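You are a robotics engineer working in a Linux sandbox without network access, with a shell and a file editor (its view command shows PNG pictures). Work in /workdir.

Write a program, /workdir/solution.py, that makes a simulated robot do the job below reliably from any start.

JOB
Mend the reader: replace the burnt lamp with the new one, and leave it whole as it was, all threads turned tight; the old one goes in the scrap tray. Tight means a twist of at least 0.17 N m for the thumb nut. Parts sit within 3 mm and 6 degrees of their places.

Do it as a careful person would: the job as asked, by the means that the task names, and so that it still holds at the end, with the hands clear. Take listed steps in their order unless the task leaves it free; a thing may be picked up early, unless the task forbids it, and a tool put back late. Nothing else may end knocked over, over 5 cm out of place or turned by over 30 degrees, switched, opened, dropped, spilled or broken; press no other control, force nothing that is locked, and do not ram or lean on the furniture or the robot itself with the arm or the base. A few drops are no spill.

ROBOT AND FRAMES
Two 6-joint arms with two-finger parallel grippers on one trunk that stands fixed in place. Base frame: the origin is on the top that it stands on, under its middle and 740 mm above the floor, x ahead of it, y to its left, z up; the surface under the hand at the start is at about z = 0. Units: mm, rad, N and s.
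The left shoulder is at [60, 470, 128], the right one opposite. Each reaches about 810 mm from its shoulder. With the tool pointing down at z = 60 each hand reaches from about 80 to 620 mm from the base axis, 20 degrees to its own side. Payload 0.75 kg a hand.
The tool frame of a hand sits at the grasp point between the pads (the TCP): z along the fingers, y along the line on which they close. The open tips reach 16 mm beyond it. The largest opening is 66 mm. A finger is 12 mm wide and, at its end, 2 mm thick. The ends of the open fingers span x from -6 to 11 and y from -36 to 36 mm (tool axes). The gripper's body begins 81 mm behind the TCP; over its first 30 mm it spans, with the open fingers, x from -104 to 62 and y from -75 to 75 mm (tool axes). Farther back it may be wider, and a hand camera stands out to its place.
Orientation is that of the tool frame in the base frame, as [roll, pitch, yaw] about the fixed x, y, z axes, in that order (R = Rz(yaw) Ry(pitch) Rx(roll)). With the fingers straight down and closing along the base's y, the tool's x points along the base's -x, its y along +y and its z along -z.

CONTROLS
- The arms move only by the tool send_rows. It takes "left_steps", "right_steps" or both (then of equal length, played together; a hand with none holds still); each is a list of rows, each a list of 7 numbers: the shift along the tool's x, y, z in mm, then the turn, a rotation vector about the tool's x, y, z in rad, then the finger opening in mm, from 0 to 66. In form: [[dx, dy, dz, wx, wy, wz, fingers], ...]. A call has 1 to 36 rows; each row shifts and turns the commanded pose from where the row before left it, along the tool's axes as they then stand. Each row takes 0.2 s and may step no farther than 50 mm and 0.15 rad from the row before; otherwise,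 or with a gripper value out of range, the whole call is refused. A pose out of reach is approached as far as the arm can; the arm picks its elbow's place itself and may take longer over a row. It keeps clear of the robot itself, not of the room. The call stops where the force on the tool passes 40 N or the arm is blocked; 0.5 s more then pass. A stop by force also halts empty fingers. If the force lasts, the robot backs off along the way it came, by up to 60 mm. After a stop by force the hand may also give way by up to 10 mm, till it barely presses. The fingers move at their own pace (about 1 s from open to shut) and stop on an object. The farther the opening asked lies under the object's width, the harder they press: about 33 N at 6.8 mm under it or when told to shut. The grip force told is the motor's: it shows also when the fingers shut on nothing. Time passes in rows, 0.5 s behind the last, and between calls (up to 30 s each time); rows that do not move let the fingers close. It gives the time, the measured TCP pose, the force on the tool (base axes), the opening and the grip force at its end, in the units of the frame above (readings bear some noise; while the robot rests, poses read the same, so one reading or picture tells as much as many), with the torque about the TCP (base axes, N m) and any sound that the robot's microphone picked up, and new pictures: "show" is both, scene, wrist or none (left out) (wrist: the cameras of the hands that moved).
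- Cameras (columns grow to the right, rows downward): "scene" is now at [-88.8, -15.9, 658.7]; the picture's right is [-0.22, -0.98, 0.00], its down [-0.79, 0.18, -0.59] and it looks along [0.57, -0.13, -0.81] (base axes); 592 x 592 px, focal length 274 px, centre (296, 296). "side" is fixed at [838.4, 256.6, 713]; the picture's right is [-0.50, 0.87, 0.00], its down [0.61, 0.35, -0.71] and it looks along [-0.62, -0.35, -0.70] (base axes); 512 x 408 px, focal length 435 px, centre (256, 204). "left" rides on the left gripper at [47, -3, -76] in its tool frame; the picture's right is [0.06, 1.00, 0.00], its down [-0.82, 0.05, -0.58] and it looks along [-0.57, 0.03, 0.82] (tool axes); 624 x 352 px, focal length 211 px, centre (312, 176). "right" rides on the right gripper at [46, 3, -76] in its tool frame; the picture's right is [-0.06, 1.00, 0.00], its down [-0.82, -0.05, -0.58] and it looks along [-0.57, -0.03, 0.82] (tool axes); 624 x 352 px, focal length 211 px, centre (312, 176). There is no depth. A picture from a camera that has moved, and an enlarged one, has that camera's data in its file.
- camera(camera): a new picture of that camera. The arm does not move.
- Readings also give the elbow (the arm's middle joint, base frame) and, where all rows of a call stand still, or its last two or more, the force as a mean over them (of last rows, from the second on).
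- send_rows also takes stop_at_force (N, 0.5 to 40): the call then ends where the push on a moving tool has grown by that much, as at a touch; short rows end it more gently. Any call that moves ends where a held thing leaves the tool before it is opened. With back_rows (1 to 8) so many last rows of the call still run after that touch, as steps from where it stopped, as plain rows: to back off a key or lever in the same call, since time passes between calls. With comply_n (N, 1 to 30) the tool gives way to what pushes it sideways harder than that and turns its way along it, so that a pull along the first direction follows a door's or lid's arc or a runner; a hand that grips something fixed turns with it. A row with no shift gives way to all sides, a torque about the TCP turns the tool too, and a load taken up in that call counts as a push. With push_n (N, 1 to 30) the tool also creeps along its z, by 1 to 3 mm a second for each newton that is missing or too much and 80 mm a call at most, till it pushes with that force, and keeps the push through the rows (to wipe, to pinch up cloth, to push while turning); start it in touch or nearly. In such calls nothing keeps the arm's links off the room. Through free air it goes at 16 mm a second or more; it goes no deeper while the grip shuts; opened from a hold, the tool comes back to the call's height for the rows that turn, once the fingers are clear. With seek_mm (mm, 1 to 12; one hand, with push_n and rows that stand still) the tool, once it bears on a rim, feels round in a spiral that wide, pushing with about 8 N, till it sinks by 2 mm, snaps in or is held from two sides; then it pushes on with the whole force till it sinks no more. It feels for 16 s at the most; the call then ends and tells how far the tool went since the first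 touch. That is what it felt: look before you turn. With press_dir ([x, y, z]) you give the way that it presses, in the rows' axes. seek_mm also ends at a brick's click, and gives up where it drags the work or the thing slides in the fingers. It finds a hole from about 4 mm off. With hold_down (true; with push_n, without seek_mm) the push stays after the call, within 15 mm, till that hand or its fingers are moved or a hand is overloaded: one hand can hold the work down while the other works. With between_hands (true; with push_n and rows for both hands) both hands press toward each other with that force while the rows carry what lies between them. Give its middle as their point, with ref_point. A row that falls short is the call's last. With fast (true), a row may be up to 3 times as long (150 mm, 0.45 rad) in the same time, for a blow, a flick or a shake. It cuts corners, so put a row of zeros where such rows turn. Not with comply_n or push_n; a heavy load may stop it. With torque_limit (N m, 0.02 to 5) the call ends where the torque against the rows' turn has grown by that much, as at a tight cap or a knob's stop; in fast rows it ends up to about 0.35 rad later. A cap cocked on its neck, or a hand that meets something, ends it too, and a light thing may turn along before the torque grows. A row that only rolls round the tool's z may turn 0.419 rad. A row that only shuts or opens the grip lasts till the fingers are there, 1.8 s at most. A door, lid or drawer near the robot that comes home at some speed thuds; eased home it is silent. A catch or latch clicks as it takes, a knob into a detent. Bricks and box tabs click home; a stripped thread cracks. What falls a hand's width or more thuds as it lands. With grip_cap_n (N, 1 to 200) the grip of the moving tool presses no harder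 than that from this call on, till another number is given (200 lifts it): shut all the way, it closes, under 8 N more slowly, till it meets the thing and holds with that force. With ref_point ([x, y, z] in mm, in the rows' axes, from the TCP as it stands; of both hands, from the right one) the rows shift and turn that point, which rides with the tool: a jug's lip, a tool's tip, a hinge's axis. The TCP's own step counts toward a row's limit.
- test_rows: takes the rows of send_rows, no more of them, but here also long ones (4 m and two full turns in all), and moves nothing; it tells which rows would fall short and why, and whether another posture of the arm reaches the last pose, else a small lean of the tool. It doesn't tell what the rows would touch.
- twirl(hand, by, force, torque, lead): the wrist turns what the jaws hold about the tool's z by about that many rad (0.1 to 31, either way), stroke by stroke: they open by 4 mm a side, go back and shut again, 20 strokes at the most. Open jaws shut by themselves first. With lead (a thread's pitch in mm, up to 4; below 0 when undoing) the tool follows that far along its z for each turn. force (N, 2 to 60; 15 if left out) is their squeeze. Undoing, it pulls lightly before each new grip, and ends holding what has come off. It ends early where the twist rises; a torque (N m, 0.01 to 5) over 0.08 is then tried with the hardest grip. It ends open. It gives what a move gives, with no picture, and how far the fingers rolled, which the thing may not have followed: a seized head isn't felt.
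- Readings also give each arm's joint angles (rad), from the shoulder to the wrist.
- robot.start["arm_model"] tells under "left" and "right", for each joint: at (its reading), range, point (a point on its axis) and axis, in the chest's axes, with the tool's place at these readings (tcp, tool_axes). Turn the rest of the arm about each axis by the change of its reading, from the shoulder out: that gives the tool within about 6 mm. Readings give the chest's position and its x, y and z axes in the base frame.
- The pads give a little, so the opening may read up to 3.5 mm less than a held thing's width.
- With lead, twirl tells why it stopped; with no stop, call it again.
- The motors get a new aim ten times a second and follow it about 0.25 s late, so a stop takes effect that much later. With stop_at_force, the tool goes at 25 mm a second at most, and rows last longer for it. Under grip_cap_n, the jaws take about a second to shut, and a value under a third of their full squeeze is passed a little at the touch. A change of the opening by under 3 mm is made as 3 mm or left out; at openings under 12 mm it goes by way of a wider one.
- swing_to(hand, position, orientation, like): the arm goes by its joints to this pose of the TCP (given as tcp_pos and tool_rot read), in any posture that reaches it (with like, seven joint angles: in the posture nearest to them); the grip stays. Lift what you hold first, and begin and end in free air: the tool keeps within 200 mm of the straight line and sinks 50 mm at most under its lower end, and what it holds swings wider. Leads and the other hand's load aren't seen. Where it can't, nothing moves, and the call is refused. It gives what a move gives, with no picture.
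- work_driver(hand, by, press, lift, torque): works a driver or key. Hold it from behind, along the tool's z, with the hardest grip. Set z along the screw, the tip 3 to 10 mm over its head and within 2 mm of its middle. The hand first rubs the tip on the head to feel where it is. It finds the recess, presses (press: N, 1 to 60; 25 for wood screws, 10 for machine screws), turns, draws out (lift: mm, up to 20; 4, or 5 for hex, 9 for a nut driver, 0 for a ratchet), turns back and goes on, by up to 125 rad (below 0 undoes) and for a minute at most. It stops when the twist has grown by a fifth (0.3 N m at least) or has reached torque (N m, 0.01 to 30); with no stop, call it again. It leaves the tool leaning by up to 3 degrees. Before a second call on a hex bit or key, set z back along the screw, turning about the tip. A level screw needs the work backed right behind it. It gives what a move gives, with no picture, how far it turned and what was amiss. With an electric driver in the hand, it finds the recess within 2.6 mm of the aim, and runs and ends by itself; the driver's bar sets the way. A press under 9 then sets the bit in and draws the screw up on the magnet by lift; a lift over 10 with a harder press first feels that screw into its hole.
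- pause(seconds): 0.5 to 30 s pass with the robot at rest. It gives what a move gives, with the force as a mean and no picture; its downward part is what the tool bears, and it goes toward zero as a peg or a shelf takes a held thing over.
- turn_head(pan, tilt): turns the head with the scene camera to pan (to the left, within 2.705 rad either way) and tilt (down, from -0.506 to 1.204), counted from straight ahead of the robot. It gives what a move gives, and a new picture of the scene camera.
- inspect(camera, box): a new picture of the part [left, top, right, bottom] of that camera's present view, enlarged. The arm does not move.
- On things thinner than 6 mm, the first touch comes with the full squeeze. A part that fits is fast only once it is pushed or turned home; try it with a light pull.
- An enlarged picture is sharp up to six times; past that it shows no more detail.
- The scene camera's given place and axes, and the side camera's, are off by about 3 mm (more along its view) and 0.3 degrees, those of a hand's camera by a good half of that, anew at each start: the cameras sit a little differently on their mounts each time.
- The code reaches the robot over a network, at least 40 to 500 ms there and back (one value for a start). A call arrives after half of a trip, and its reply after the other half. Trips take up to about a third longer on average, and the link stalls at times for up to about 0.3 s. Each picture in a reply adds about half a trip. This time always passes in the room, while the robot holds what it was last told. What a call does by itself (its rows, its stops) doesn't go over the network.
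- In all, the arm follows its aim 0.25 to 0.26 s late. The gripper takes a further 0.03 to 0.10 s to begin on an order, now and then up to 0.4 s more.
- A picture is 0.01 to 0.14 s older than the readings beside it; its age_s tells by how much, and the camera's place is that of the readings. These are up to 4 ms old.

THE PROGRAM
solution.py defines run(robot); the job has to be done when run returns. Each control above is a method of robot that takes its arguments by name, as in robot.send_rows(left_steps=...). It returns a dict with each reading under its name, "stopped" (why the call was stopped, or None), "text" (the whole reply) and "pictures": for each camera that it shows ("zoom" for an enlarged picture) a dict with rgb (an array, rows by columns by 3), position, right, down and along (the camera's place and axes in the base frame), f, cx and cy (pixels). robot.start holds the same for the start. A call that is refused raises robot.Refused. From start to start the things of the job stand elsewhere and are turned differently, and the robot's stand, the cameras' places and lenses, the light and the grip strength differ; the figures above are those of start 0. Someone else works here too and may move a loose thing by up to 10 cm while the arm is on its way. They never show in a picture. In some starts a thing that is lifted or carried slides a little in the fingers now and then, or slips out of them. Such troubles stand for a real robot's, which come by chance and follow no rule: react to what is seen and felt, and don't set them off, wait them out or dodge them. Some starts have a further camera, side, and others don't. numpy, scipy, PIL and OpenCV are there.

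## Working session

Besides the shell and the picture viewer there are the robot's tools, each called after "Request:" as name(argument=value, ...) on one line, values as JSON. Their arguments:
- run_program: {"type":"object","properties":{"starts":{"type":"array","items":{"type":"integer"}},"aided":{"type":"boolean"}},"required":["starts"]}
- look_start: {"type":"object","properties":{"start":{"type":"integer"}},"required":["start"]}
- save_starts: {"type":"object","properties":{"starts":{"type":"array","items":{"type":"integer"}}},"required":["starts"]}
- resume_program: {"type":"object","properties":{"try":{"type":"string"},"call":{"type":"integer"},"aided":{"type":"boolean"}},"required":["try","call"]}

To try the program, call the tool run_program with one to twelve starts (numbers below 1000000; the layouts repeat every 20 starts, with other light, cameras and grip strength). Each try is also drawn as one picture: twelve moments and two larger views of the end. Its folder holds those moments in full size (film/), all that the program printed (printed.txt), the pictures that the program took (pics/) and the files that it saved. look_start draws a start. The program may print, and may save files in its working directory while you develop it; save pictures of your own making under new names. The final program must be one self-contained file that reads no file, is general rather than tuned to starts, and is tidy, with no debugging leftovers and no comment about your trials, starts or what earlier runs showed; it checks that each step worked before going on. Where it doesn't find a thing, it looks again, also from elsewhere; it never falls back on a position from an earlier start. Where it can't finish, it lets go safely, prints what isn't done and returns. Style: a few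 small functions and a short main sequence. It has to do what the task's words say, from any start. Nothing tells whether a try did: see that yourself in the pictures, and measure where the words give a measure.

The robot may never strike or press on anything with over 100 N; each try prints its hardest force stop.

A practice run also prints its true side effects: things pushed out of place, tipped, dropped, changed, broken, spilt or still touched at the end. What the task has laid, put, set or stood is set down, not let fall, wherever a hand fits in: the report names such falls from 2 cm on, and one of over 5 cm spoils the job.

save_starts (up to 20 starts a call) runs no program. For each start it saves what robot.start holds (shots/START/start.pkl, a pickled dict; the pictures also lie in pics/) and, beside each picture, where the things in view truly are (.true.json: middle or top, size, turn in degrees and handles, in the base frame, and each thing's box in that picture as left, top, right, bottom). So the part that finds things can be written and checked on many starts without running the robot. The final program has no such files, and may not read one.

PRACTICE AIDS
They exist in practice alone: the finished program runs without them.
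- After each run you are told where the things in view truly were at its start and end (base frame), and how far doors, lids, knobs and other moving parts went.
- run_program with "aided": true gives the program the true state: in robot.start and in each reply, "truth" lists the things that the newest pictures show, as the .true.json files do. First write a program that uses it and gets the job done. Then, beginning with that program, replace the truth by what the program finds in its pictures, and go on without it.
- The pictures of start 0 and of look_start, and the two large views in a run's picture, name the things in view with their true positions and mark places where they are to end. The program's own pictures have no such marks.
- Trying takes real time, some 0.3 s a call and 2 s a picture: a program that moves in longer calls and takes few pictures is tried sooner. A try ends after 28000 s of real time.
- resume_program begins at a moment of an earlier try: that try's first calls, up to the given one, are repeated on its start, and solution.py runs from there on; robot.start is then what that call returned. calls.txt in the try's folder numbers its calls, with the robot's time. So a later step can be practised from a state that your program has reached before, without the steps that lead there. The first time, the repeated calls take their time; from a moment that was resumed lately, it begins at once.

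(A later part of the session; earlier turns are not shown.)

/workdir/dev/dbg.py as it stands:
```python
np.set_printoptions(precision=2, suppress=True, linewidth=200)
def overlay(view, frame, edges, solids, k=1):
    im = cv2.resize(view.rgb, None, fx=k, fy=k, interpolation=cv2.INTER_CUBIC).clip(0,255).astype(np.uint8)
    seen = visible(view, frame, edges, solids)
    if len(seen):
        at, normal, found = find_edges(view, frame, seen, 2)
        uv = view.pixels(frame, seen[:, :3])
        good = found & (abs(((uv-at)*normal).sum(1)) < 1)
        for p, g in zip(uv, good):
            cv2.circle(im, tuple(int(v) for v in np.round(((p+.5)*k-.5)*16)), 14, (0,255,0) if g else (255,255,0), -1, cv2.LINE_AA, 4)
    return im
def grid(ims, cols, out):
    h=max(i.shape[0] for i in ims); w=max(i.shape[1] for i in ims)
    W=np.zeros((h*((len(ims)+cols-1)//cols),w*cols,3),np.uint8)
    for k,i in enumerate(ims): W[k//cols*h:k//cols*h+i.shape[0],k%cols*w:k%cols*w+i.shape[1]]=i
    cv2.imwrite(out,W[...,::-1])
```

```bash
cd /workdir && ls -la . src dev && cat build.sh && cat src/p1_geom.py src/p2_vision.py
```

```text
.:
total 68
drwxr-xr-x  9 agent agent  4096 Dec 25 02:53 .
drwxr-xr-x 22 root  root   4096 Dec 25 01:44 ..
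drwxr-xr-x  2 agent agent  4096 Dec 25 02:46 __pycache__
-rwxr-xr-x  1 agent agent   194 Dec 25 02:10 build.sh
drwxr-xr-x  2 agent agent  4096 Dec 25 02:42 dev
-rw-r--r--  1 agent agent     0 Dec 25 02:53 log.txt
-rw-r--r--  1 agent agent   654 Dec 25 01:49 mont.py
drwxr-xr-x  2 agent agent  4096 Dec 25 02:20 pics
drwxr-xr-x 24 agent agent  4096 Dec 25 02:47 runs
drwxr-xr-x 22 agent agent  4096 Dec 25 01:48 shots
-rw-r--r--  1 agent agent 23303 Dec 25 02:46 solution.py
drwxr-xr-x  2 agent agent  4096 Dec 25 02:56 src
drwxr-xr-x  3 agent agent  4096 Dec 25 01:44 start0

dev:
total 96
drwxr-xr-x 2 agent agent 4096 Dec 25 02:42 .
drwxr-xr-x 9 agent agent 4096 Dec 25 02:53 ..
-rw-r--r-- 1 agent agent 1563 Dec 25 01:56 a1.py
-rw-r--r-- 1 agent agent 2447 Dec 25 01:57 a2.py
-rw-r--r-- 1 agent agent 2010 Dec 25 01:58 a3.py
-rw-r--r-- 1 agent agent 1253 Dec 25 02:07 a4.py
-rw-r--r-- 1 agent agent  916 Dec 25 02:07 dbg.py
-rw-r--r-- 1 agent agent 1336 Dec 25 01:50 e1.py
-rw-r--r-- 1 agent agent 1829 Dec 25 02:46 e10.py
-rw-r--r-- 1 agent agent 1088 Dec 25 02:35 e11.py
-rw-r--r-- 1 agent agent 1996 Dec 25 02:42 e12.py
-rw-r--r-- 1 agent agent 1623 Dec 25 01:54 e2.py
-rw-r--r-- 1 agent agent 1167 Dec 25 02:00 e3.py
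-rw-r--r-- 1 agent agent  998 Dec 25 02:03 e4.py
-rw-r--r-- 1 agent agent 1236 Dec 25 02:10 e5.py
-rw-r--r-- 1 agent agent  872 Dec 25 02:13 e6.py
-rw-r--r-- 1 agent agent 1585 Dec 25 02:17 e7.py
-rw-r--r-- 1 agent agent 1113 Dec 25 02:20 e8.py
-rw-r--r-- 1 agent agent 1324 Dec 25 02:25 e9.py
-rw-r--r-- 1 agent agent 1485 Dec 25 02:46 hooks.py
-rw-r--r-- 1 agent agent 1259 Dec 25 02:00 kin0.py
-rw-r--r-- 1 agent agent  988 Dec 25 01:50 lib0.py
-rw-r--r-- 1 agent agent 1073 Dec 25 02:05 plot.py
-rw-r--r-- 1 agent agent 3456 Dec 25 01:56 vis0.py

src:
total 40
drwxr-xr-x 2 agent agent  4096 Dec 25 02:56 .
drwxr-xr-x 9 agent agent  4096 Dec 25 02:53 ..
-rw-r--r-- 1 agent agent  2544 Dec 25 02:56 p1_geom.py
-rw-r--r-- 1 agent agent  7463 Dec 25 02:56 p2_vision.py
-rw-r--r-- 1 agent agent  3962 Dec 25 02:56 p3_things.py
-rw-r--r-- 1 agent agent 12783 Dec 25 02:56 p4_arm.py
#!/bin/bash
# usage: build.sh [dev files...]
cd /workdir; cat src/p*.py > solution.py
if [ $# -gt 0 ]; then cat dev/dbg.py dev/hooks.py "$@" >> solution.py; fi
python3 -m py_compile solution.py
"""Mends the reader: nuts, cover and diffuser come off, the lamp is changed, and all goes back on.

The things are found by fitting their outlines to pictures. Each arm first looks at the reader from
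several sides to learn how its true pose differs from its readings. Units: mm, rad, N.
"""
import itertools

import cv2
import numpy as np
from scipy.optimize import least_squares
from scipy.spatial.transform import Rotation


class Failed(Exception):
    """A step that could not be done."""


class Lost(Failed):
    """A thing is not where it was thought to be."""


# ---------------------------------------------------------------- poses

UP = np.array([0.0, 0.0, 1.0])
BASE = np.eye(4)
inv = np.linalg.inv


def pose(position=(0, 0, 0), turn=(0, 0, 0)):
    """A 4 x 4 pose from a position and a rotation vector or matrix."""
    result = np.eye(4)
    result[:3, :3] = turn if np.ndim(turn) == 2 else Rotation.from_rotvec(turn).as_matrix()
    result[:3, 3] = position
    return result


def upright(position=(0, 0, 0), yaw=0.0):
    return pose(position, yaw * UP)


def hand_at(position, yaw=0.0, lean=0.0):
    """The pose of a tool that points down, or leans about the line on which it closes."""
    return upright(position, yaw) @ pose(turn=(0, np.pi + lean, 0))


def six(frame):
    """Position and rotation vector of a pose."""
    return np.r_[frame[:3, 3], Rotation.from_matrix(frame[:3, :3]).as_rotvec()]


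def nudged(frame, step):
    """The pose shifted and turned along its own axes."""
    return frame @ pose(step[:3], step[3:])


def raised(frame, height):
    return pose(height * UP) @ frame


def gap(a, b):
    """The shift and turn, in base axes, that take pose b to pose a."""
    return np.r_[a[:3, 3] - b[:3, 3], Rotation.from_matrix(a[:3, :3] @ b[:3, :3].T).as_rotvec()]


def carry(frame, points):
    return np.asarray(points, float) @ frame[:3, :3].T + frame[:3, 3]


def yaw_of(frame):
    return np.arctan2(-frame[0, 1], frame[1, 1])


def wrapped(angle, period=2 * np.pi):
    return (angle + period / 2) % period - period / 2


def norm(vectors):
    return np.linalg.norm(vectors, axis=-1)


def lattice(xs, ys, zs):
    return np.stack(np.meshgrid(xs, ys, zs, indexing="ij"), -1).reshape(-1, 3).astype(float)


def either_way(span, step):
    """Even steps from -span to span."""
    return np.arange(-(span // step), span // step + 1) * step


def slopes(function, at, step=1e-5):
    base = function(at)
    return np.array([function(at + step * axis) - base for axis in np.eye(len(at))]).T / step


# ---------------------------------------------------------------- fitting outlines to pictures
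# An outline is a table of edge points: place, outward normal, tangent, outward change of colour, and the
# side it shows on (1: towards the camera, -1: away from it, 0: all round).

PLACE, OUT, TANGENT, CHANGE, SIDE = slice(0, 3), slice(3, 6), slice(6, 9), slice(9, 12), 12
LIGHTER = np.array([1, 1, 1]) / 3
REDDER = np.array([1.0, -1.0, 0.0])
GREENER = np.array([-1.0, 1.5, -0.5])
ANY = np.zeros(3)


def rim(radius, z, change, side=0, count=48):
    """The outline of a level circle."""
    angle = np.arange(count) * 2 * np.pi / count
    out = np.c_[np.cos(angle), np.sin(angle), np.zeros(count)]
    return np.c_[z * UP + radius * out, out, np.cross(UP, out), np.tile([*change, side], (count, 1))]


def line(start, end, out, change, side=0, count=24):
    """The outline of a straight edge."""
    tangent = np.subtract(end, start) / norm(np.subtract(end, start))
    return np.c_[np.linspace(start, end, count), np.tile([*out, *tangent, *change, side], (count, 1))]


def oblong(half, z, change, side=0, count=24):
    """The outline of a level rectangle, less its corners."""
    outs = np.array([[1, 0, 0], [0, 1, 0], [-1, 0, 0], [0, -1, 0]])
    return np.vstack([line(*((out + end * np.cross(UP, out)) * [*half, 0] + z * UP for end in (-0.88, 0.88)),
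                           out, change, side, count) for out in outs])


def placed(frame, edges):
    """The outline carried into another frame."""
    turn = frame[:3, :3].T
    return np.c_[carry(frame, edges[:, PLACE]), edges[:, OUT] @ turn, edges[:, TANGENT] @ turn, edges[:, CHANGE.start:]]


class View:
    """A picture with its camera; `hidden` tells which rays from the camera the fingers block."""

    def __init__(self, picture, hidden=None):
        self.rgb = cv2.GaussianBlur(picture["rgb"].astype(np.float32), (0, 0), 0.7)
        self.size = np.array(self.rgb.shape[1::-1])
        self.f, self.centre = picture["f"], np.array([picture["cx"], picture["cy"]]) - 0.5
        axes = Rotation.from_matrix(np.c_[picture["right"], picture["down"], picture["along"]])
        self.given = self.camera = pose(picture["position"], axes.as_matrix())
        self.hidden = hidden

    def pixels(self, points, frame=BASE):
        rays = carry(inv(self.camera) @ frame, points)
        return self.f * rays[..., :2] / np.maximum(rays[..., 2:], 1e-3) + self.centre

    def shows(self, pixels):
        inside = ((pixels > 2) & (pixels < self.size - 3)).all(-1)
        if self.hidden is None:
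            return inside
        return inside & ~self.hidden(np.insert((pixels - self.centre) / self.f, 2, 1.0, axis=-1))

    def colours(self, pixels):
        return cv2.remap(self.rgb, pixels.astype(np.float32), None, cv2.INTER_LINEAR, borderMode=cv2.BORDER_REPLICATE)

    def box_round(self, points):
        """The part of the picture that holds the points, for an enlargement."""
        at = self.pixels(points)
        span = self.size * np.clip(((np.ptp(at, axis=0) + 24) / self.size).max(), 1 / 6, 1)
        corner = np.clip((at.min(0) + at.max(0) - span) / 2, 0, self.size - span)
        return [int(edge) for edge in (*corner, *(corner + span))]


def strength(step, edges):
    """How well steps of colour (sample, edge point, rgb) match what each edge point expects."""
    either = np.hypot(step @ LIGHTER, 2 * step @ GREENER)
    return np.where(edges[:, CHANGE].any(-1), (step * edges[:, CHANGE]).sum(-1), either)


def on_show(view, points, edges):
    """Which edge points, at these places, lie on the side where they show."""
    sight = view.camera[:3, 3] - points
    return (edges[:, SIDE] == 0) | ((sight * edges[:, OUT]).sum(-1) * edges[:, SIDE] > 0.02 * norm(sight))


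def find(view, edges, spots, turns, blur):
    """Tries an outline at all spots and turns, to within `blur` mm. Gives the best pose and its score, up to 1."""
    best, best_score = BASE, -1.0
    for turn, some in itertools.product(turns, np.array_split(spots, len(spots) // 4000 + 1)):
        turned = placed(turn, edges)
        points = some[:, None] + turned[:, PLACE]
        inner, outer = (view.pixels(points + way * blur * turned[:, OUT]) for way in (-1, 1))
        facing = on_show(view, points, turned)
        counted = facing & view.shows(outer) & view.shows(inner)
        match = np.tanh(strength(view.colours(outer) - view.colours(inner), edges) / 20)
        scores = (match * counted).sum(1) / np.maximum(counted.sum(1), 0.6 * facing.sum(1) + 1)
        if scores.max() > best_score:
            best, best_score = pose(some[scores.argmax()]) @ turn, scores.max()
    return best, best_score


def visible(view, frame, edges, solids):
    """The edge points that the camera sees; solids are upright cylinders (x, y, radius, top)."""
    there = placed(frame, edges)
    keep = on_show(view, there[:, PLACE], there) & view.shows(view.pixels(there[:, PLACE]))
    points = edges[:, PLACE]
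    sight = carry(inv(frame), view.camera[:3, 3]) - points
    for x, y, radius, top in solids:
        reach = (top - points[:, 2]) / sight[:, 2]
        nearest = (([x, y] - points[:, :2]) * sight[:, :2]).sum(1) / norm(sight[:, :2]) ** 2
        passes = points[:, :2] + np.clip(nearest, 0, reach)[:, None] * sight[:, :2]
        own = abs(norm(points[:, :2] - [x, y]) - radius) < 0.5
        keep &= (reach < 0.005) | own | (norm(passes - [x, y]) > radius + 0.7)
    return edges[keep]


def find_edges(view, frame, edges, reach):
    """Looks up to `reach` pixels across each edge point: found places, normals, and which were found."""
    at = view.pixels(edges[:, PLACE], frame)
    along, outward = (view.pixels(edges[:, PLACE] + 0.1 * edges[:, way], frame) - at for way in (TANGENT, OUT))
    normal = np.c_[along[:, 1], -along[:, 0]] / norm(along)[:, None]
    normal *= np.sign((outward * normal).sum(1))[:, None]
    offsets = np.arange(-reach - 1, reach + 1.1, 0.5)
    colours = view.colours(at + offsets[:, None, None] * normal)
    power = strength(colours[2:] - colours[:-2], edges)
    best = np.argmax(power[1:-1], axis=0) + 1
    a, b, c = (power[best + k, np.arange(len(best))] for k in (-1, 0, 1))
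    offset = offsets[best + 1] + np.clip(0.25 * (a - c) / np.minimum(a - 2 * b + c, -1e-6), -1, 1)
    return at + offset[:, None] * normal, normal, (b >= a) & (b >= c) & (b > 2)


def fit_outline(view, guess, edges, solids, spread, reaches=(6, 4, 3, 2, 2)):
    """Fits a thing's pose to the picture; `spread` is the covariance of the guess along its own axes.
    Gives the pose, the information that the picture holds on it, and the share of edge points that match."""
    step, prior = np.zeros(6), inv(spread)
    for reach in reaches:
        seen = visible(view, nudged(guess, step), edges, solids)
        if len(seen) < 15:
            return guess, np.zeros((6, 6)), 0.0
        at, normal, found = find_edges(view, nudged(guess, step), seen, reach)

        def misses(s):
            return ((view.pixels(seen[:, PLACE], nudged(guess, s)) - at) * normal).sum(1)

        slope = slopes(misses, step)
        for _ in range(5):
            miss = misses(step)
            weight = found / (1 + (miss * 5 / reach) ** 2)
            information = slope.T @ (weight[:, None] * slope)
            step = step - np.linalg.solve(information + prior, slope.T @ (weight * miss) + prior @ step)
    return nudged(guess, step), information, np.mean(found & (abs(miss) < 1))
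```

```bash
cd /workdir && cat src/p3_things.py src/p4_arm.py
```

```text
# ---------------------------------------------------------------- the things of the job

STUDS = np.array([(-47, 47, 0), (47, -47, 0), (47, 47, 0), (-47, -47, 0)])
BOARD, COVER_TOP, READER_TOP = 58, 88, 104
TRAY_FLOOR = 4


class Thing:
    """A box with rounded corners whose pose is that of its foot. `width` and `grip` tell where the fingers
    take it; it looks the same again after a turn by `period`, or always if that is None."""

    def __init__(self, name, height, radius=0, half=(0, 0), edges=(), solids=(), width=0, grip=19, period=None,
                 lean=0, at=None):
        self.name, self.height, self.radius, self.half, self.lean = name, height, radius, np.array(half), lean
        self.edges, self.solids, self.period = np.vstack(edges) if len(edges) else None, solids, period
        self.width, self.grip = width, grip
        self.pose = None if at is None else pose(at)

    @property
    def position(self):
        return self.pose[:3, 3]

    @property
    def extent(self):
        return norm(self.half) + self.radius

    def distance(self, points):
        local = carry(inv(self.pose), points)
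        local[..., 0] -= self.lean * local[..., 2]
        aside = norm(np.maximum(abs(local[..., :2]) - self.half, 0)) - self.radius
        return np.maximum(aside, local[..., 2] - self.height)


def new_nut(number):
    edges = [rim(12.23, 14.7, LIGHTER, -1, 40), rim(3.27, 15, LIGHTER, -1, 12), rim(12.23, 4.3, LIGHTER, 1, 40)]
    return Thing(f"thumb nut {number}", 15, 12.3, edges=edges, width=24, grip=19.5)


def new_cover():
    edges = [rim(23, 46, -REDDER), rim(16.33, 46, REDDER, count=36), rim(24, 46, LIGHTER, -1), oblong((60, 60), 30, ANY)]
    return Thing("cover", 46, half=(60, 60), edges=edges, solids=[(0, 0, 24, 46)], width=48, grip=49.5, period=np.pi / 2)


def new_reader():
    edges = [placed(pose(BOARD * UP), new_cover().edges)]
    edges += [placed(pose(stud + COVER_TOP * UP), new_nut(0).edges[:52]) for stud in STUDS]
    solids = [(0, 0, 24, READER_TOP)] + [(x, y, 12.3, COVER_TOP + 15) for x, y, _ in STUDS]
    return Thing("reader", READER_TOP, half=(61, 61), edges=edges, solids=solids, period=np.pi / 2)


def new_ring(name, change, hole):
    """A lamp or the diffuser; `change` is how the colour changes from it to its surroundings."""
    edges = [rim(28, 12, change, -1, 64), rim(hole, 12, -change, 1, 48)]
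    return Thing(name, 12, 28, edges=edges, width=56)


def new_tray():
    edges = [oblong((70, 55), 30, -REDDER, -1, 14), oblong((69, 54), 1, -REDDER, 1, 14)]
    return Thing("scrap tray", 30, half=(70, 55), edges=edges, period=np.pi)


def new_leaflet():
    lean = np.tan(np.radians(30))
    up = np.array([lean, 0, 1]) / np.hypot(lean, 1)
    low, high = (np.array([[-20 + lean * z, y, z] for y in (-210, 210)]) for z in (0, 265))
    edges = [line(*low, -up, -LIGHTER), line(*high, up, -LIGHTER, count=10),
             line(low[0], high[0], (0, -1, 0), -LIGHTER, count=12), line(low[1], high[1], (0, 1, 0), -LIGHTER, count=12)]
    return Thing("leaflet", 265, half=(20, 210), edges=edges, lean=lean, period=2 * np.pi)


def robot_body(arms):
    """The robot's own fixed parts, as things to keep clear of."""
    parts = [Thing("mast", 700, 26, at=(-5, 0, 0)), Thing("mast foot", 75, 50, at=(0, 0, 0))]
    for arm in arms:
        foot = (*arm.shoulder[:2], 0)
        parts += [Thing("shoulder", 200, 70, at=foot), Thing("arm foot", 40, 108, at=foot)]
    return parts


def gripper_points(opening):
    """Points on the underside of a gripper, in its tool frame."""
    fingers = [(x * (1 + back / 32), side * (opening / 2 + y * (2 + 0.55 * back)), 16 - back)
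               for back in range(0, 91, 10) for x in (-7, 0, 9) for y in (0, 1) for side in (-1, 1)]
    return np.vstack([fingers, lattice((-30, 0, 30), either_way(75, 15), (-81,)),
                      lattice(range(-104, -30, 15), (-30, 0, 30), (-81,)), lattice((25, 48, 70), (-25, 0, 25), (-62, -100))])


# ---------------------------------------------------------------- one arm

JOINTS = [0, 1, 3, 4, 5, 6]
STICTION = np.array([3.5, 9, 7, 2.5, 1.5, 4]) / 1000
# How far the arm may differ from its readings: joint zeros, sag of shoulder and elbow, the stand's
# place, the camera's place and turn on its mount, and the joints' scale.
DOUBT = np.r_[[0.04] * 6, 0.01, 0.01, 8, 8, 8, 2, 2, 2, [0.003] * 3, [0.01] * 6]
VIEW_NOISE = np.diag([0.15] * 3 + [0.001] * 3) ** 2
TIPS, OPEN, WRIST_STOP = 16, 66.0, 2.9


class Arm:
    """Moves one soft arm to true poses; it learns how they differ from its readings by looking at the reader."""

    def __init__(self, robot, side):
        self.robot, self.side = robot, side
        model = robot.start["arm_model"][side]
        chest = np.array(robot.start["chest position"]).round()
        self.home = np.array(model["at"])[JOINTS]
        self.axes = np.array(model["axis"])[JOINTS] / norm(model["axis"])[JOINTS, None]
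        self.pivots = np.array(model["point"])[JOINTS] + chest
        self.home_tool = pose(model["tcp"] + chest, Rotation.from_matrix(np.transpose(model["tool_axes"])).as_matrix())
        self.shoulder, self.spin = self.pivots[1], np.sign(self.axes[5, 2])
        self.errors, self.doubt, self.sightings = np.zeros(len(DOUBT)), np.diag(DOUBT ** 2), []
        self.bias, self.opening, self.load, self.held = np.zeros(6), OPEN, None, None
        self.note(robot.start)
        self.whole = View(robot.start["pictures"][side])
        self.mount = inv(self.read) @ self.whole.given
        self.lens_z = self.mount[2, 3]
        self.aim = self.q + self.sag(self.q)

    # ------------------------------------------------------------ where it is

    def forward(self, q):
        """The tool's pose and Jacobian at the joint angles q."""
        frame, axes, pivots = BASE, [], []
        turns = Rotation.from_rotvec(self.axes * (q - self.home)[:, None]).as_matrix()
        for axis, pivot, turn in zip(self.axes, self.pivots, turns):
            axes.append(frame[:3, :3] @ axis)
            pivots.append(carry(frame, pivot))
            frame = frame @ pose(pivot - turn @ pivot, turn)
        frame = frame @ self.home_tool
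        return frame, np.c_[np.cross(axes, frame[:3, 3] - pivots), axes].T

    def levers(self, q):
        """How far the tool lies out from the shoulder and from the elbow, in half metres."""
        return -self.forward(q)[1][2, 1:3] / 500

    def sag(self, q):
        """How far the aim must lie from q to hold the arm there."""
        return np.r_[0, -0.018 * self.levers(q), 0, 0, 0] + self.bias

    def true(self, q, errors=None):
        """The tool's true pose at the joint readings q."""
        e = self.errors if errors is None else errors
        off = e[:6] + np.r_[0, e[6:8] * self.levers(q), 0, 0, 0] + e[17:] * (q - self.home)
        return pose(e[8:11]) @ self.forward(q + off)[0]

    def lens(self, errors=None):
        """The camera's true pose in the tool frame."""
        return nudged(BASE, (self.errors if errors is None else errors)[11:17]) @ self.mount

    def eye(self, q, errors=None):
        return self.true(q, errors) @ self.lens(errors)

    @property
    def tool(self):
        return self.true(self.q)

    def outward(self, position):
        """How far out from the shoulder a place lies, and in which direction."""
        x, y = np.moveaxis(position[..., :2] - self.shoulder[:2], -1, 0)
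        return np.hypot(x, y), np.arctan2(y, x)

    def reach(self, z):
        """How far out from the shoulder the tool works with ease at that height, pointing down."""
        return np.sqrt(590 ** 2 - (z + 200 - self.shoulder[2]) ** 2)

    def roll_for(self, goal):
        """About the wrist's roll that a pose calls for."""
        return self.spin * wrapped(yaw_of(goal) - self.outward(goal[:3, 3])[1])

    def solve(self, goal):
        """The joint readings at which the tool is truly at the goal."""
        q = np.r_[self.q[:5], self.roll_for(goal)]
        for _ in range(60):
            miss = gap(goal, self.true(q))
            if norm(miss[:3]) < 0.02 and norm(miss[3:]) < 1e-4:
                return np.r_[q[:5], np.clip(wrapped(q[5]), -3.03, 3.03)]
            step = np.linalg.solve(self.forward(q)[1], miss)
            q += step * min(1, 0.2 / abs(step).max())
            q[2] = max(q[2], 0.12)
        raise Failed(f"the {self.side} arm does not reach {goal[:3, 3].round()}")

    def joints_at(self, read):
        """The joint readings, made finer by a read pose of the tool."""
        frame, jacobian = self.forward(self.q)
        weight = np.array([1, 1, 1, 200, 200, 200])
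        system = np.r_[jacobian * weight[:, None], 50 * np.eye(6)]
        return self.q + np.linalg.lstsq(system, np.r_[gap(read, frame) * weight, np.zeros(6)], rcond=None)[0]

    def note(self, reply):
        self.reply = reply
        self.read = pose(reply[self.side + "_tcp_pos"], Rotation.from_euler("xyz", reply[self.side + "_tool_rot"]).as_matrix())
        self.q = np.array(reply[self.side + "_joint angles"])[JOINTS]
        self.q = self.joints_at(self.read)
        self.width = reply[self.side + "_grip_width"]
        self.twist = reply[self.side + "_ft_torque"][2]

    # ------------------------------------------------------------ what it sees

    def behind_fingers(self, rays):
        lens, half = self.lens(), self.width / 2
        rays = rays @ lens[:3, :3].T
        to_tips = (TIPS - lens[2, 3]) / np.maximum(rays[..., 2], 1e-3)
        x = lens[0, 3] + rays[..., 0] * to_tips
        y = lens[1, 3] + rays[..., 1] * np.minimum(to_tips, (lens[0, 3] + 14) / np.maximum(-rays[..., 0], 1e-3))
        return (abs(y) > half - 2) & (x < 9 - 0.12 * (abs(y) - half))

    def picture(self, points=None):
        """A new view from the hand's camera, placed where the camera truly is; enlarged round the points, if given."""
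        if points is None:
            picture = self.robot.camera(camera=self.side)["pictures"][self.side]
        else:
            self.whole.camera = self.eye(self.q)
            picture = self.robot.inspect(camera=self.side, box=self.whole.box_round(points))["pictures"]["zoom"]
        view = View(picture, self.behind_fingers)
        view.q = self.joints_at(view.given @ inv(self.mount))
        view.camera = self.eye(view.q)
        return view

    def measure_fingers(self):
        """Learns from the apparent spacing of the open fingertips how far behind them the camera sits."""
        edges = np.vstack([line((-2, y, TIPS), (7, y, TIPS), (0, -np.sign(y), 0), LIGHTER) for y in (-OPEN / 2, OPEN / 2)])
        view = self.picture(carry(self.tool, edges[:, PLACE]))
        view.camera, view.hidden = self.lens(), None
        guess = find(view, edges, lattice([0], either_way(4, 0.5), either_way(6, 1)), [BASE], 0.7)[0]
        seen, _, share = fit_outline(view, guess, edges, (), np.diag([0.01, 3, 3, 1e-4, 1e-4, 1e-4]) ** 2)
        if share > 0.7:
            self.lens_z = view.camera[2, 3] - seen[2, 3]
        return share > 0.7

    def calibrate(self, view, thing, start, reaches):
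        """Refines the arm's errors by a view of a thing whose pose is known. Tells if the outline matched."""
        frame = thing.pose
        lever = slopes(lambda e: six(inv(frame) @ view.camera @ inv(self.eye(view.q, e)) @ frame), self.errors)
        noise = slopes(lambda s: six(inv(frame) @ view.camera @ inv(nudged(view.camera, s)) @ frame), np.zeros(6))
        noise = noise @ VIEW_NOISE @ noise.T
        spread = lever @ self.doubt @ lever.T + noise
        seen, information, share = fit_outline(view, start, thing.edges, thing.solids, spread, reaches)
        if share > 0.6:
            sizes, directions = np.linalg.eigh(np.linalg.solve(np.eye(6) + information @ noise, information))
            self.sightings.append((view.q, inv(seen) @ view.camera, frame, (directions * np.sqrt(abs(sizes))).T))
            self.refit()
        return share > 0.6

    def refit(self):
        def misses(scaled):
            e = scaled * DOUBT
            views = [weight @ six(camera @ inv(self.eye(q, e)) @ frame) for q, camera, frame, weight in self.sightings]
            return np.concatenate([scaled, [(self.lens(e)[2, 3] - self.lens_z) / 0.1], *views])

        best = least_squares(misses, self.errors / DOUBT, max_nfev=5)
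        self.errors, self.doubt = best.x * DOUBT, inv(best.jac.T @ best.jac) * np.outer(DOUBT, DOUBT)

    # ------------------------------------------------------------ how it moves

    def send(self, steps, **options):
        """Plays steps of the aim. Gives the reason if the robot stopped them."""
        rows = [[*map(float, step), float(self.opening)] for step in steps]
        for first in range(0, len(rows), 36):
            self.note(self.robot.send_rows(**{self.side + "_steps": rows[first:first + 36]}, **options))
            if self.reply["stopped"]:
                self.aim = self.q + self.sag(self.q)
                break
        if self.load and self.width < self.load.width - 6:
            raise Lost(f"the {self.load.name} slipped from the fingers")
        return self.reply["stopped"]

    def way(self, start, end, shares):
        """Poses along the straight way between two postures."""
        a, b = self.forward(start)[0][:3, 3], self.forward(end)[0][:3, 3]
        return [pose(a + s * (b - a), self.forward(start + s * (end - start))[0][:3, :3]) for s in shares]

    def steps(self, aim, pace):
        """Moves the aim smoothly, by about `pace` mm a row, and gives the steps."""
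        start, self.aim = self.aim, aim
        sample = self.way(start, aim, np.linspace(0, 1, 9))
        length, turn = sum(norm(gap(b, a).reshape(2, 3)) for a, b in zip(sample, sample[1:]))
        shares = np.linspace(0, 1, int(max(length / pace, turn / 0.095)) + 2)
        path = self.way(start, aim, shares - 0.4 * np.sin(2 * np.pi * shares) / (2 * np.pi))
        return [six(inv(a) @ b) for a, b in zip(path, path[1:])]

    def drive(self, target, pace=30):
        """Takes up the joints' friction and moves to the joint readings, once."""
        slack = np.sign(target - self.q) * (abs(target - self.q) > 0.0006) * STICTION
        steps = self.steps(self.q + self.sag(self.q) + slack, 30) + self.steps(target + self.sag(target) + slack, pace)
        stopped = self.send(steps + [np.zeros(6)] * 2)
        if stopped:
            raise Failed(f"the {self.side} arm was stopped: {stopped}")

    def go(self, goal, within=None, pace=30):
        """Takes the tool to a true pose in free air; with `within` (mm) it goes on till it is that near."""
        for attempt in range(10):
            target = self.trimmed(goal) if attempt else self.solve(goal)
            moved = abs(target - self.q) > 0.0006
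            self.drive(target, pace)
            miss = gap(goal, self.tool)
            if norm(miss[:3]) > 15:
                raise Failed(f"the {self.side} arm fell short of {goal[:3, 3].round()}")
            self.bias = np.clip(self.bias + 0.4 * (target - self.q) * moved, -0.025, 0.025)
            if within is None or (norm(miss[:3] * [1, 1, 0.6]) < within and norm(miss[3:]) < 0.01 * within):
                break

    def trimmed(self, goal):
        """Joint readings for the goal that leave the wrist alone where it is nearly right."""
        target = self.solve(goal)
        left = np.r_[np.zeros(3), (self.q - target)[3:] * (abs(self.q - target)[3:] < 0.004)]
        jacobian = self.forward(target)[1][:3]
        return target + left - np.r_[np.linalg.solve(jacobian[:, :3], jacobian @ left), np.zeros(3)]

    def lower(self, goal, beyond):
        """Sinks to the goal, and at most `beyond` mm past it, till the tool bears on something.
        Gives how far above the goal that was."""
        for height in np.arange(self.tool[2, 3] - goal[2, 3] - 2.5, -beyond - 2.5, -2.5):
            before = self.tool[2, 3]
            self.drive(self.solve(raised(goal, height)), pace=2)
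            if before - self.tool[2, 3] < 0.6 and self.tool[2, 3] - goal[2, 3] - height > 2:
                break
        return self.tool[2, 3] - goal[2, 3]

    def relax(self):
        """Stops pressing."""
        self.drive(self.q)

    def roll(self, angle, step=0.41, **options):
        """Turns the wrist alone, anticlockwise as seen from above. Gives the reason if the robot stopped it."""
        count = int(abs(angle) / step) + 1
        self.aim = self.aim + np.r_[np.zeros(5), self.spin * angle]
        return self.send([np.r_[np.zeros(5), -angle / count]] * count, **options)

    def roll_to(self, angle, **options):
        return self.roll(angle - self.spin * self.aim[5], **options)

    def fingers(self, opening):
        self.opening = min(opening, OPEN)
        self.send([np.zeros(6)] * 2)
```

```bash
cd /workdir && cat dev/hooks.py dev/dbg.py dev/e12.py; ls runs; ls shots/0 shots/0/pics; cat shots/0/pics/000_scene.true.json
```

```text
import pickle, time, os
_LOG=open('log.txt','w')
def log(*a):
    print(*a,file=_LOG); _LOG.flush()
def st(arm,tag=''):
    r=arm.reply; h=arm.side; T=arm.tool
    log(f"[{arm.robot._n}] t={r['t']}",tag,h,T[:3,3],np.degrees(six(T@FLIP)[3:]),'F',r[h+'_force'],'T',r[h+'_ft_torque'],'w',r[h+'_grip_width'],r[h+'_gripper_force'],r['stopped'])
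def extra(r):
    keys=('t:','left_','right_','chest','head','left joints','right joints')
    return ' | '.join(l for l in r['text'].split('\n') if not l.startswith(keys))
def truth(r,name): return [(t['centre'],t['yaw'],t['tilt']) for t in r.get('truth',[]) if t['name']==name]
_go=Arm.go
def go(self,goal,within=None,*a,**k):
    m=_go(self,goal,within,*a,**k); log(f'[{self.robot._n}] go',self.side,goal[:3,3],within,'tries',self.tries,'miss',m[:3],np.degrees(m[3:]),'bias',self.bias*1000); return m
Arm.go=go
def save_state(name,arms,**kw):
    pickle.dump(({a.side:{k:(v if k!='whole' else {kk:vv for kk,vv in v.__dict__.items() if kk!='hidden'}) for k,v in a.__dict__.items() if k not in('robot','reply')} for a in arms},kw),open(name+'.pkl','wb')); log('STATE',name,'after call',arms[0].robot._n-1,'t',max(a.reply['t'] for a in arms))
def load_state(path,robot):
    d,kw=pickle.load(open(path,'rb')); out={}
    for s,v in d.items():
        a=Arm.__new__(Arm); a.__dict__.update(v); a.robot=robot; a.note(robot.start); out[s]=a
        if 'whole' in v: a.whole=View.__new__(View); a.whole.__dict__.update(v['whole'])
    return out,kw
np.set_printoptions(precision=2, suppress=True, linewidth=200)
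def overlay(view, frame, edges, solids, k=1):
    im = cv2.resize(view.rgb, None, fx=k, fy=k, interpolation=cv2.INTER_CUBIC).clip(0,255).astype(np.uint8)
    seen = visible(view, frame, edges, solids)
    if len(seen):
        at, normal, found = find_edges(view, frame, seen, 2)
        uv = view.pixels(frame, seen[:, :3])
        good = found & (abs(((uv-at)*normal).sum(1)) < 1)
        for p, g in zip(uv, good):
            cv2.circle(im, tuple(int(v) for v in np.round(((p+.5)*k-.5)*16)), 14, (0,255,0) if g else (255,255,0), -1, cv2.LINE_AA, 4)
    return im
def grid(ims, cols, out):
    h=max(i.shape[0] for i in ims); w=max(i.shape[1] for i in ims)
    W=np.zeros((h*((len(ims)+cols-1)//cols),w*cols,3),np.uint8)
    for k,i in enumerate(ims): W[k//cols*h:k//cols*h+i.shape[0],k%cols*w:k%cols*w+i.shape[1]]=i
    cv2.imwrite(out,W[...,::-1])
def viewpoint(arm, centre, ahead, aside, z, turn):
    heading = arm.outward(centre)[1]
    spot = carry(upright(centre, heading), [ahead, aside, z])
    distance, heading = arm.outward(spot)
    spot = carry(upright(spot, heading), [min(0, arm.reach(z) - distance), 0, 0])
    return hand_at(spot, heading + turn)
def calibrate(arm, F):
    E,S=reader_outline(); c=F[:3,3]
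    for k,place in enumerate([(-20,0,200,0),(0,0,170,1.4),(0,0,170,-1.4),(50,50,160,0.8),(50,-50,160,-0.8),(-70,0,160,0)]):
        arm.go(viewpoint(arm,c,*place)); b=arm.tool
        v=arm.picture(); g=np.arange(-40,41,2) if k==0 else np.arange(-10,11,2)
        s1=arm.calibrate(v,F,E,S,(8,6,4,3,2,2) if k==0 else (5,4,3,2,2),best_match(v,[pose([x,y,0])@F for x in g for y in g],visible(v,F,E,S)))
        v2=arm.picture(F,E); s2=arm.calibrate(v2,F,E,S,(3,2,2))
        v2.camera=arm.eye(v2.q); IMS.append(overlay(v2,F,E,S))
        log(arm.side,k,s1,s2,gap(arm.tool,b)[:3])
    log(arm.errors/DOUBT)
IMS=[]
def run(robot):
    L,R=Arm(robot,'left'),Arm(robot,'right')
    c=np.array(truth(robot.start,'reader cover')[0][0])*[1,1,0]; F=pose(c)
    D={}
    R.go(hand_at([250,-320,260]))
    for A,s in ((L,1),(R,-1)):
        calibrate(A,F)
        A.go(hand_at([230,s*330,120],-s*0.7))
        for w in (66,30):
            A.fingers(w)
            D[A.side,w]=[A.width]+[A.whole.enlarged(robot,A.side,A.whole.camera@inv(A.mount),np.array([[0,y,16]])) for y in (-w/2,w/2)]
        A.fingers(0)
        p=c+[0,47,104] if s==1 else np.array([290,-60*0-280,16])
        A.go(hand_at(p+[0,0,50],-s*1.57 if s==1 else 0.7)); A.go(hand_at(p+[0,0,8],-s*1.57 if s==1 else 0.7),1)
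        for dz,push in ((2,0),(0,0),(-2,0),(-4,0),(-4,4),(-4,8)):
            A.drive(A.solve(hand_at(p+[0,0,dz],-s*1.57 if s==1 else 0.7)),2,push); st(A,f'touch {dz} {push}')
        A.go(raised(A.tool,100)); A.fingers(66); A.go(hand_at([250,s*320,260]))
    grid(IMS,3,'cal.png'); pickle.dump(D,open('tips.pkl','wb')); save_state('s1',[L,R],c=c)
002_start0
003_start0
004_start0
004_start1
004_start5
005_start0
005_start1
005_start5
006_start0
006_start5
007_start0
008_start0
009_start0
010_start0
011_start0
012_start0
013_start0
014_start0
014_start1
014_start4
014_start5
015_start0
shots/0:
pics
start.pkl

shots/0/pics:
000_left.json
000_left.png
000_left.true.json
000_right.json
000_right.png
000_right.true.json
000_scene.json
000_scene.png
000_scene.true.json
000_side.json
000_side.png
000_side.true.json
{"time_s": 0.0, "things": [{"name": "new lamp", "centre": [137.0, -154.0, 6.0], "size": [56.0, 56.0, 12.0], "yaw": 14.0, "tilt": 0, "foot_top_z": [0.0, 12.0], "box": [319, 357, 342, 380]}, {"name": "reader cover", "centre": [330.0, 100.0, 81.0], "size": [120.0, 120.0, 46.0], "yaw": -90.0, "tilt": 0, "foot_top_z": [58.0, 104.0], "box": [190, 283, 243, 335]}, {"name": "thumb nut", "centre": [283.0, 147.0, 95.0], "size": [25.0, 25.0, 15.0], "yaw": -90.0, "tilt": 0, "foot_top_z": [88.0, 103.0], "box": [188, 316, 200, 327]}, {"name": "thumb nut", "centre": [377.0, 147.0, 95.0], "size": [25.0, 25.0, 15.0], "yaw": -90.0, "tilt": 0, "foot_top_z": [88.0, 103.0], "box": [189, 286, 200, 296]}, {"name": "thumb nut", "centre": [283.0, 53.0, 95.0], "size": [25.0, 25.0, 15.0], "yaw": -90.0, "tilt": 0, "foot_top_z": [88.0, 103.0], "box": [229, 309, 240, 320]}, {"name": "thumb nut", "centre": [377.0, 53.0, 95.0], "size": [25.0, 25.0, 15.0], "yaw": -90.0, "tilt": 0, "foot_top_z": [88.0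, 103.0], "box": [226, 280, 236, 290]}, {"name": "scrap", "top": [420.0, -160.0, 4.0], "size": [134.0, 104.0], "yaw": -90.0}, {"name": "scrap tray", "centre": [420.0, -160.0, 15.0], "size": [140.0, 110.0, 30.0], "yaw": -90.0, "tilt": 0, "foot_top_z": [0.0, 30.0], "box": [280, 260, 333, 299]}, {"name": "leaflet", "centre": [599.0, 60.0, 133.0], "size": [420.0, 193.0, 265.0], "yaw": -92.0, "tilt": 0, "foot_top_z": [0.0, 265.0], "box": [129, 163, 296, 282]}]}
```

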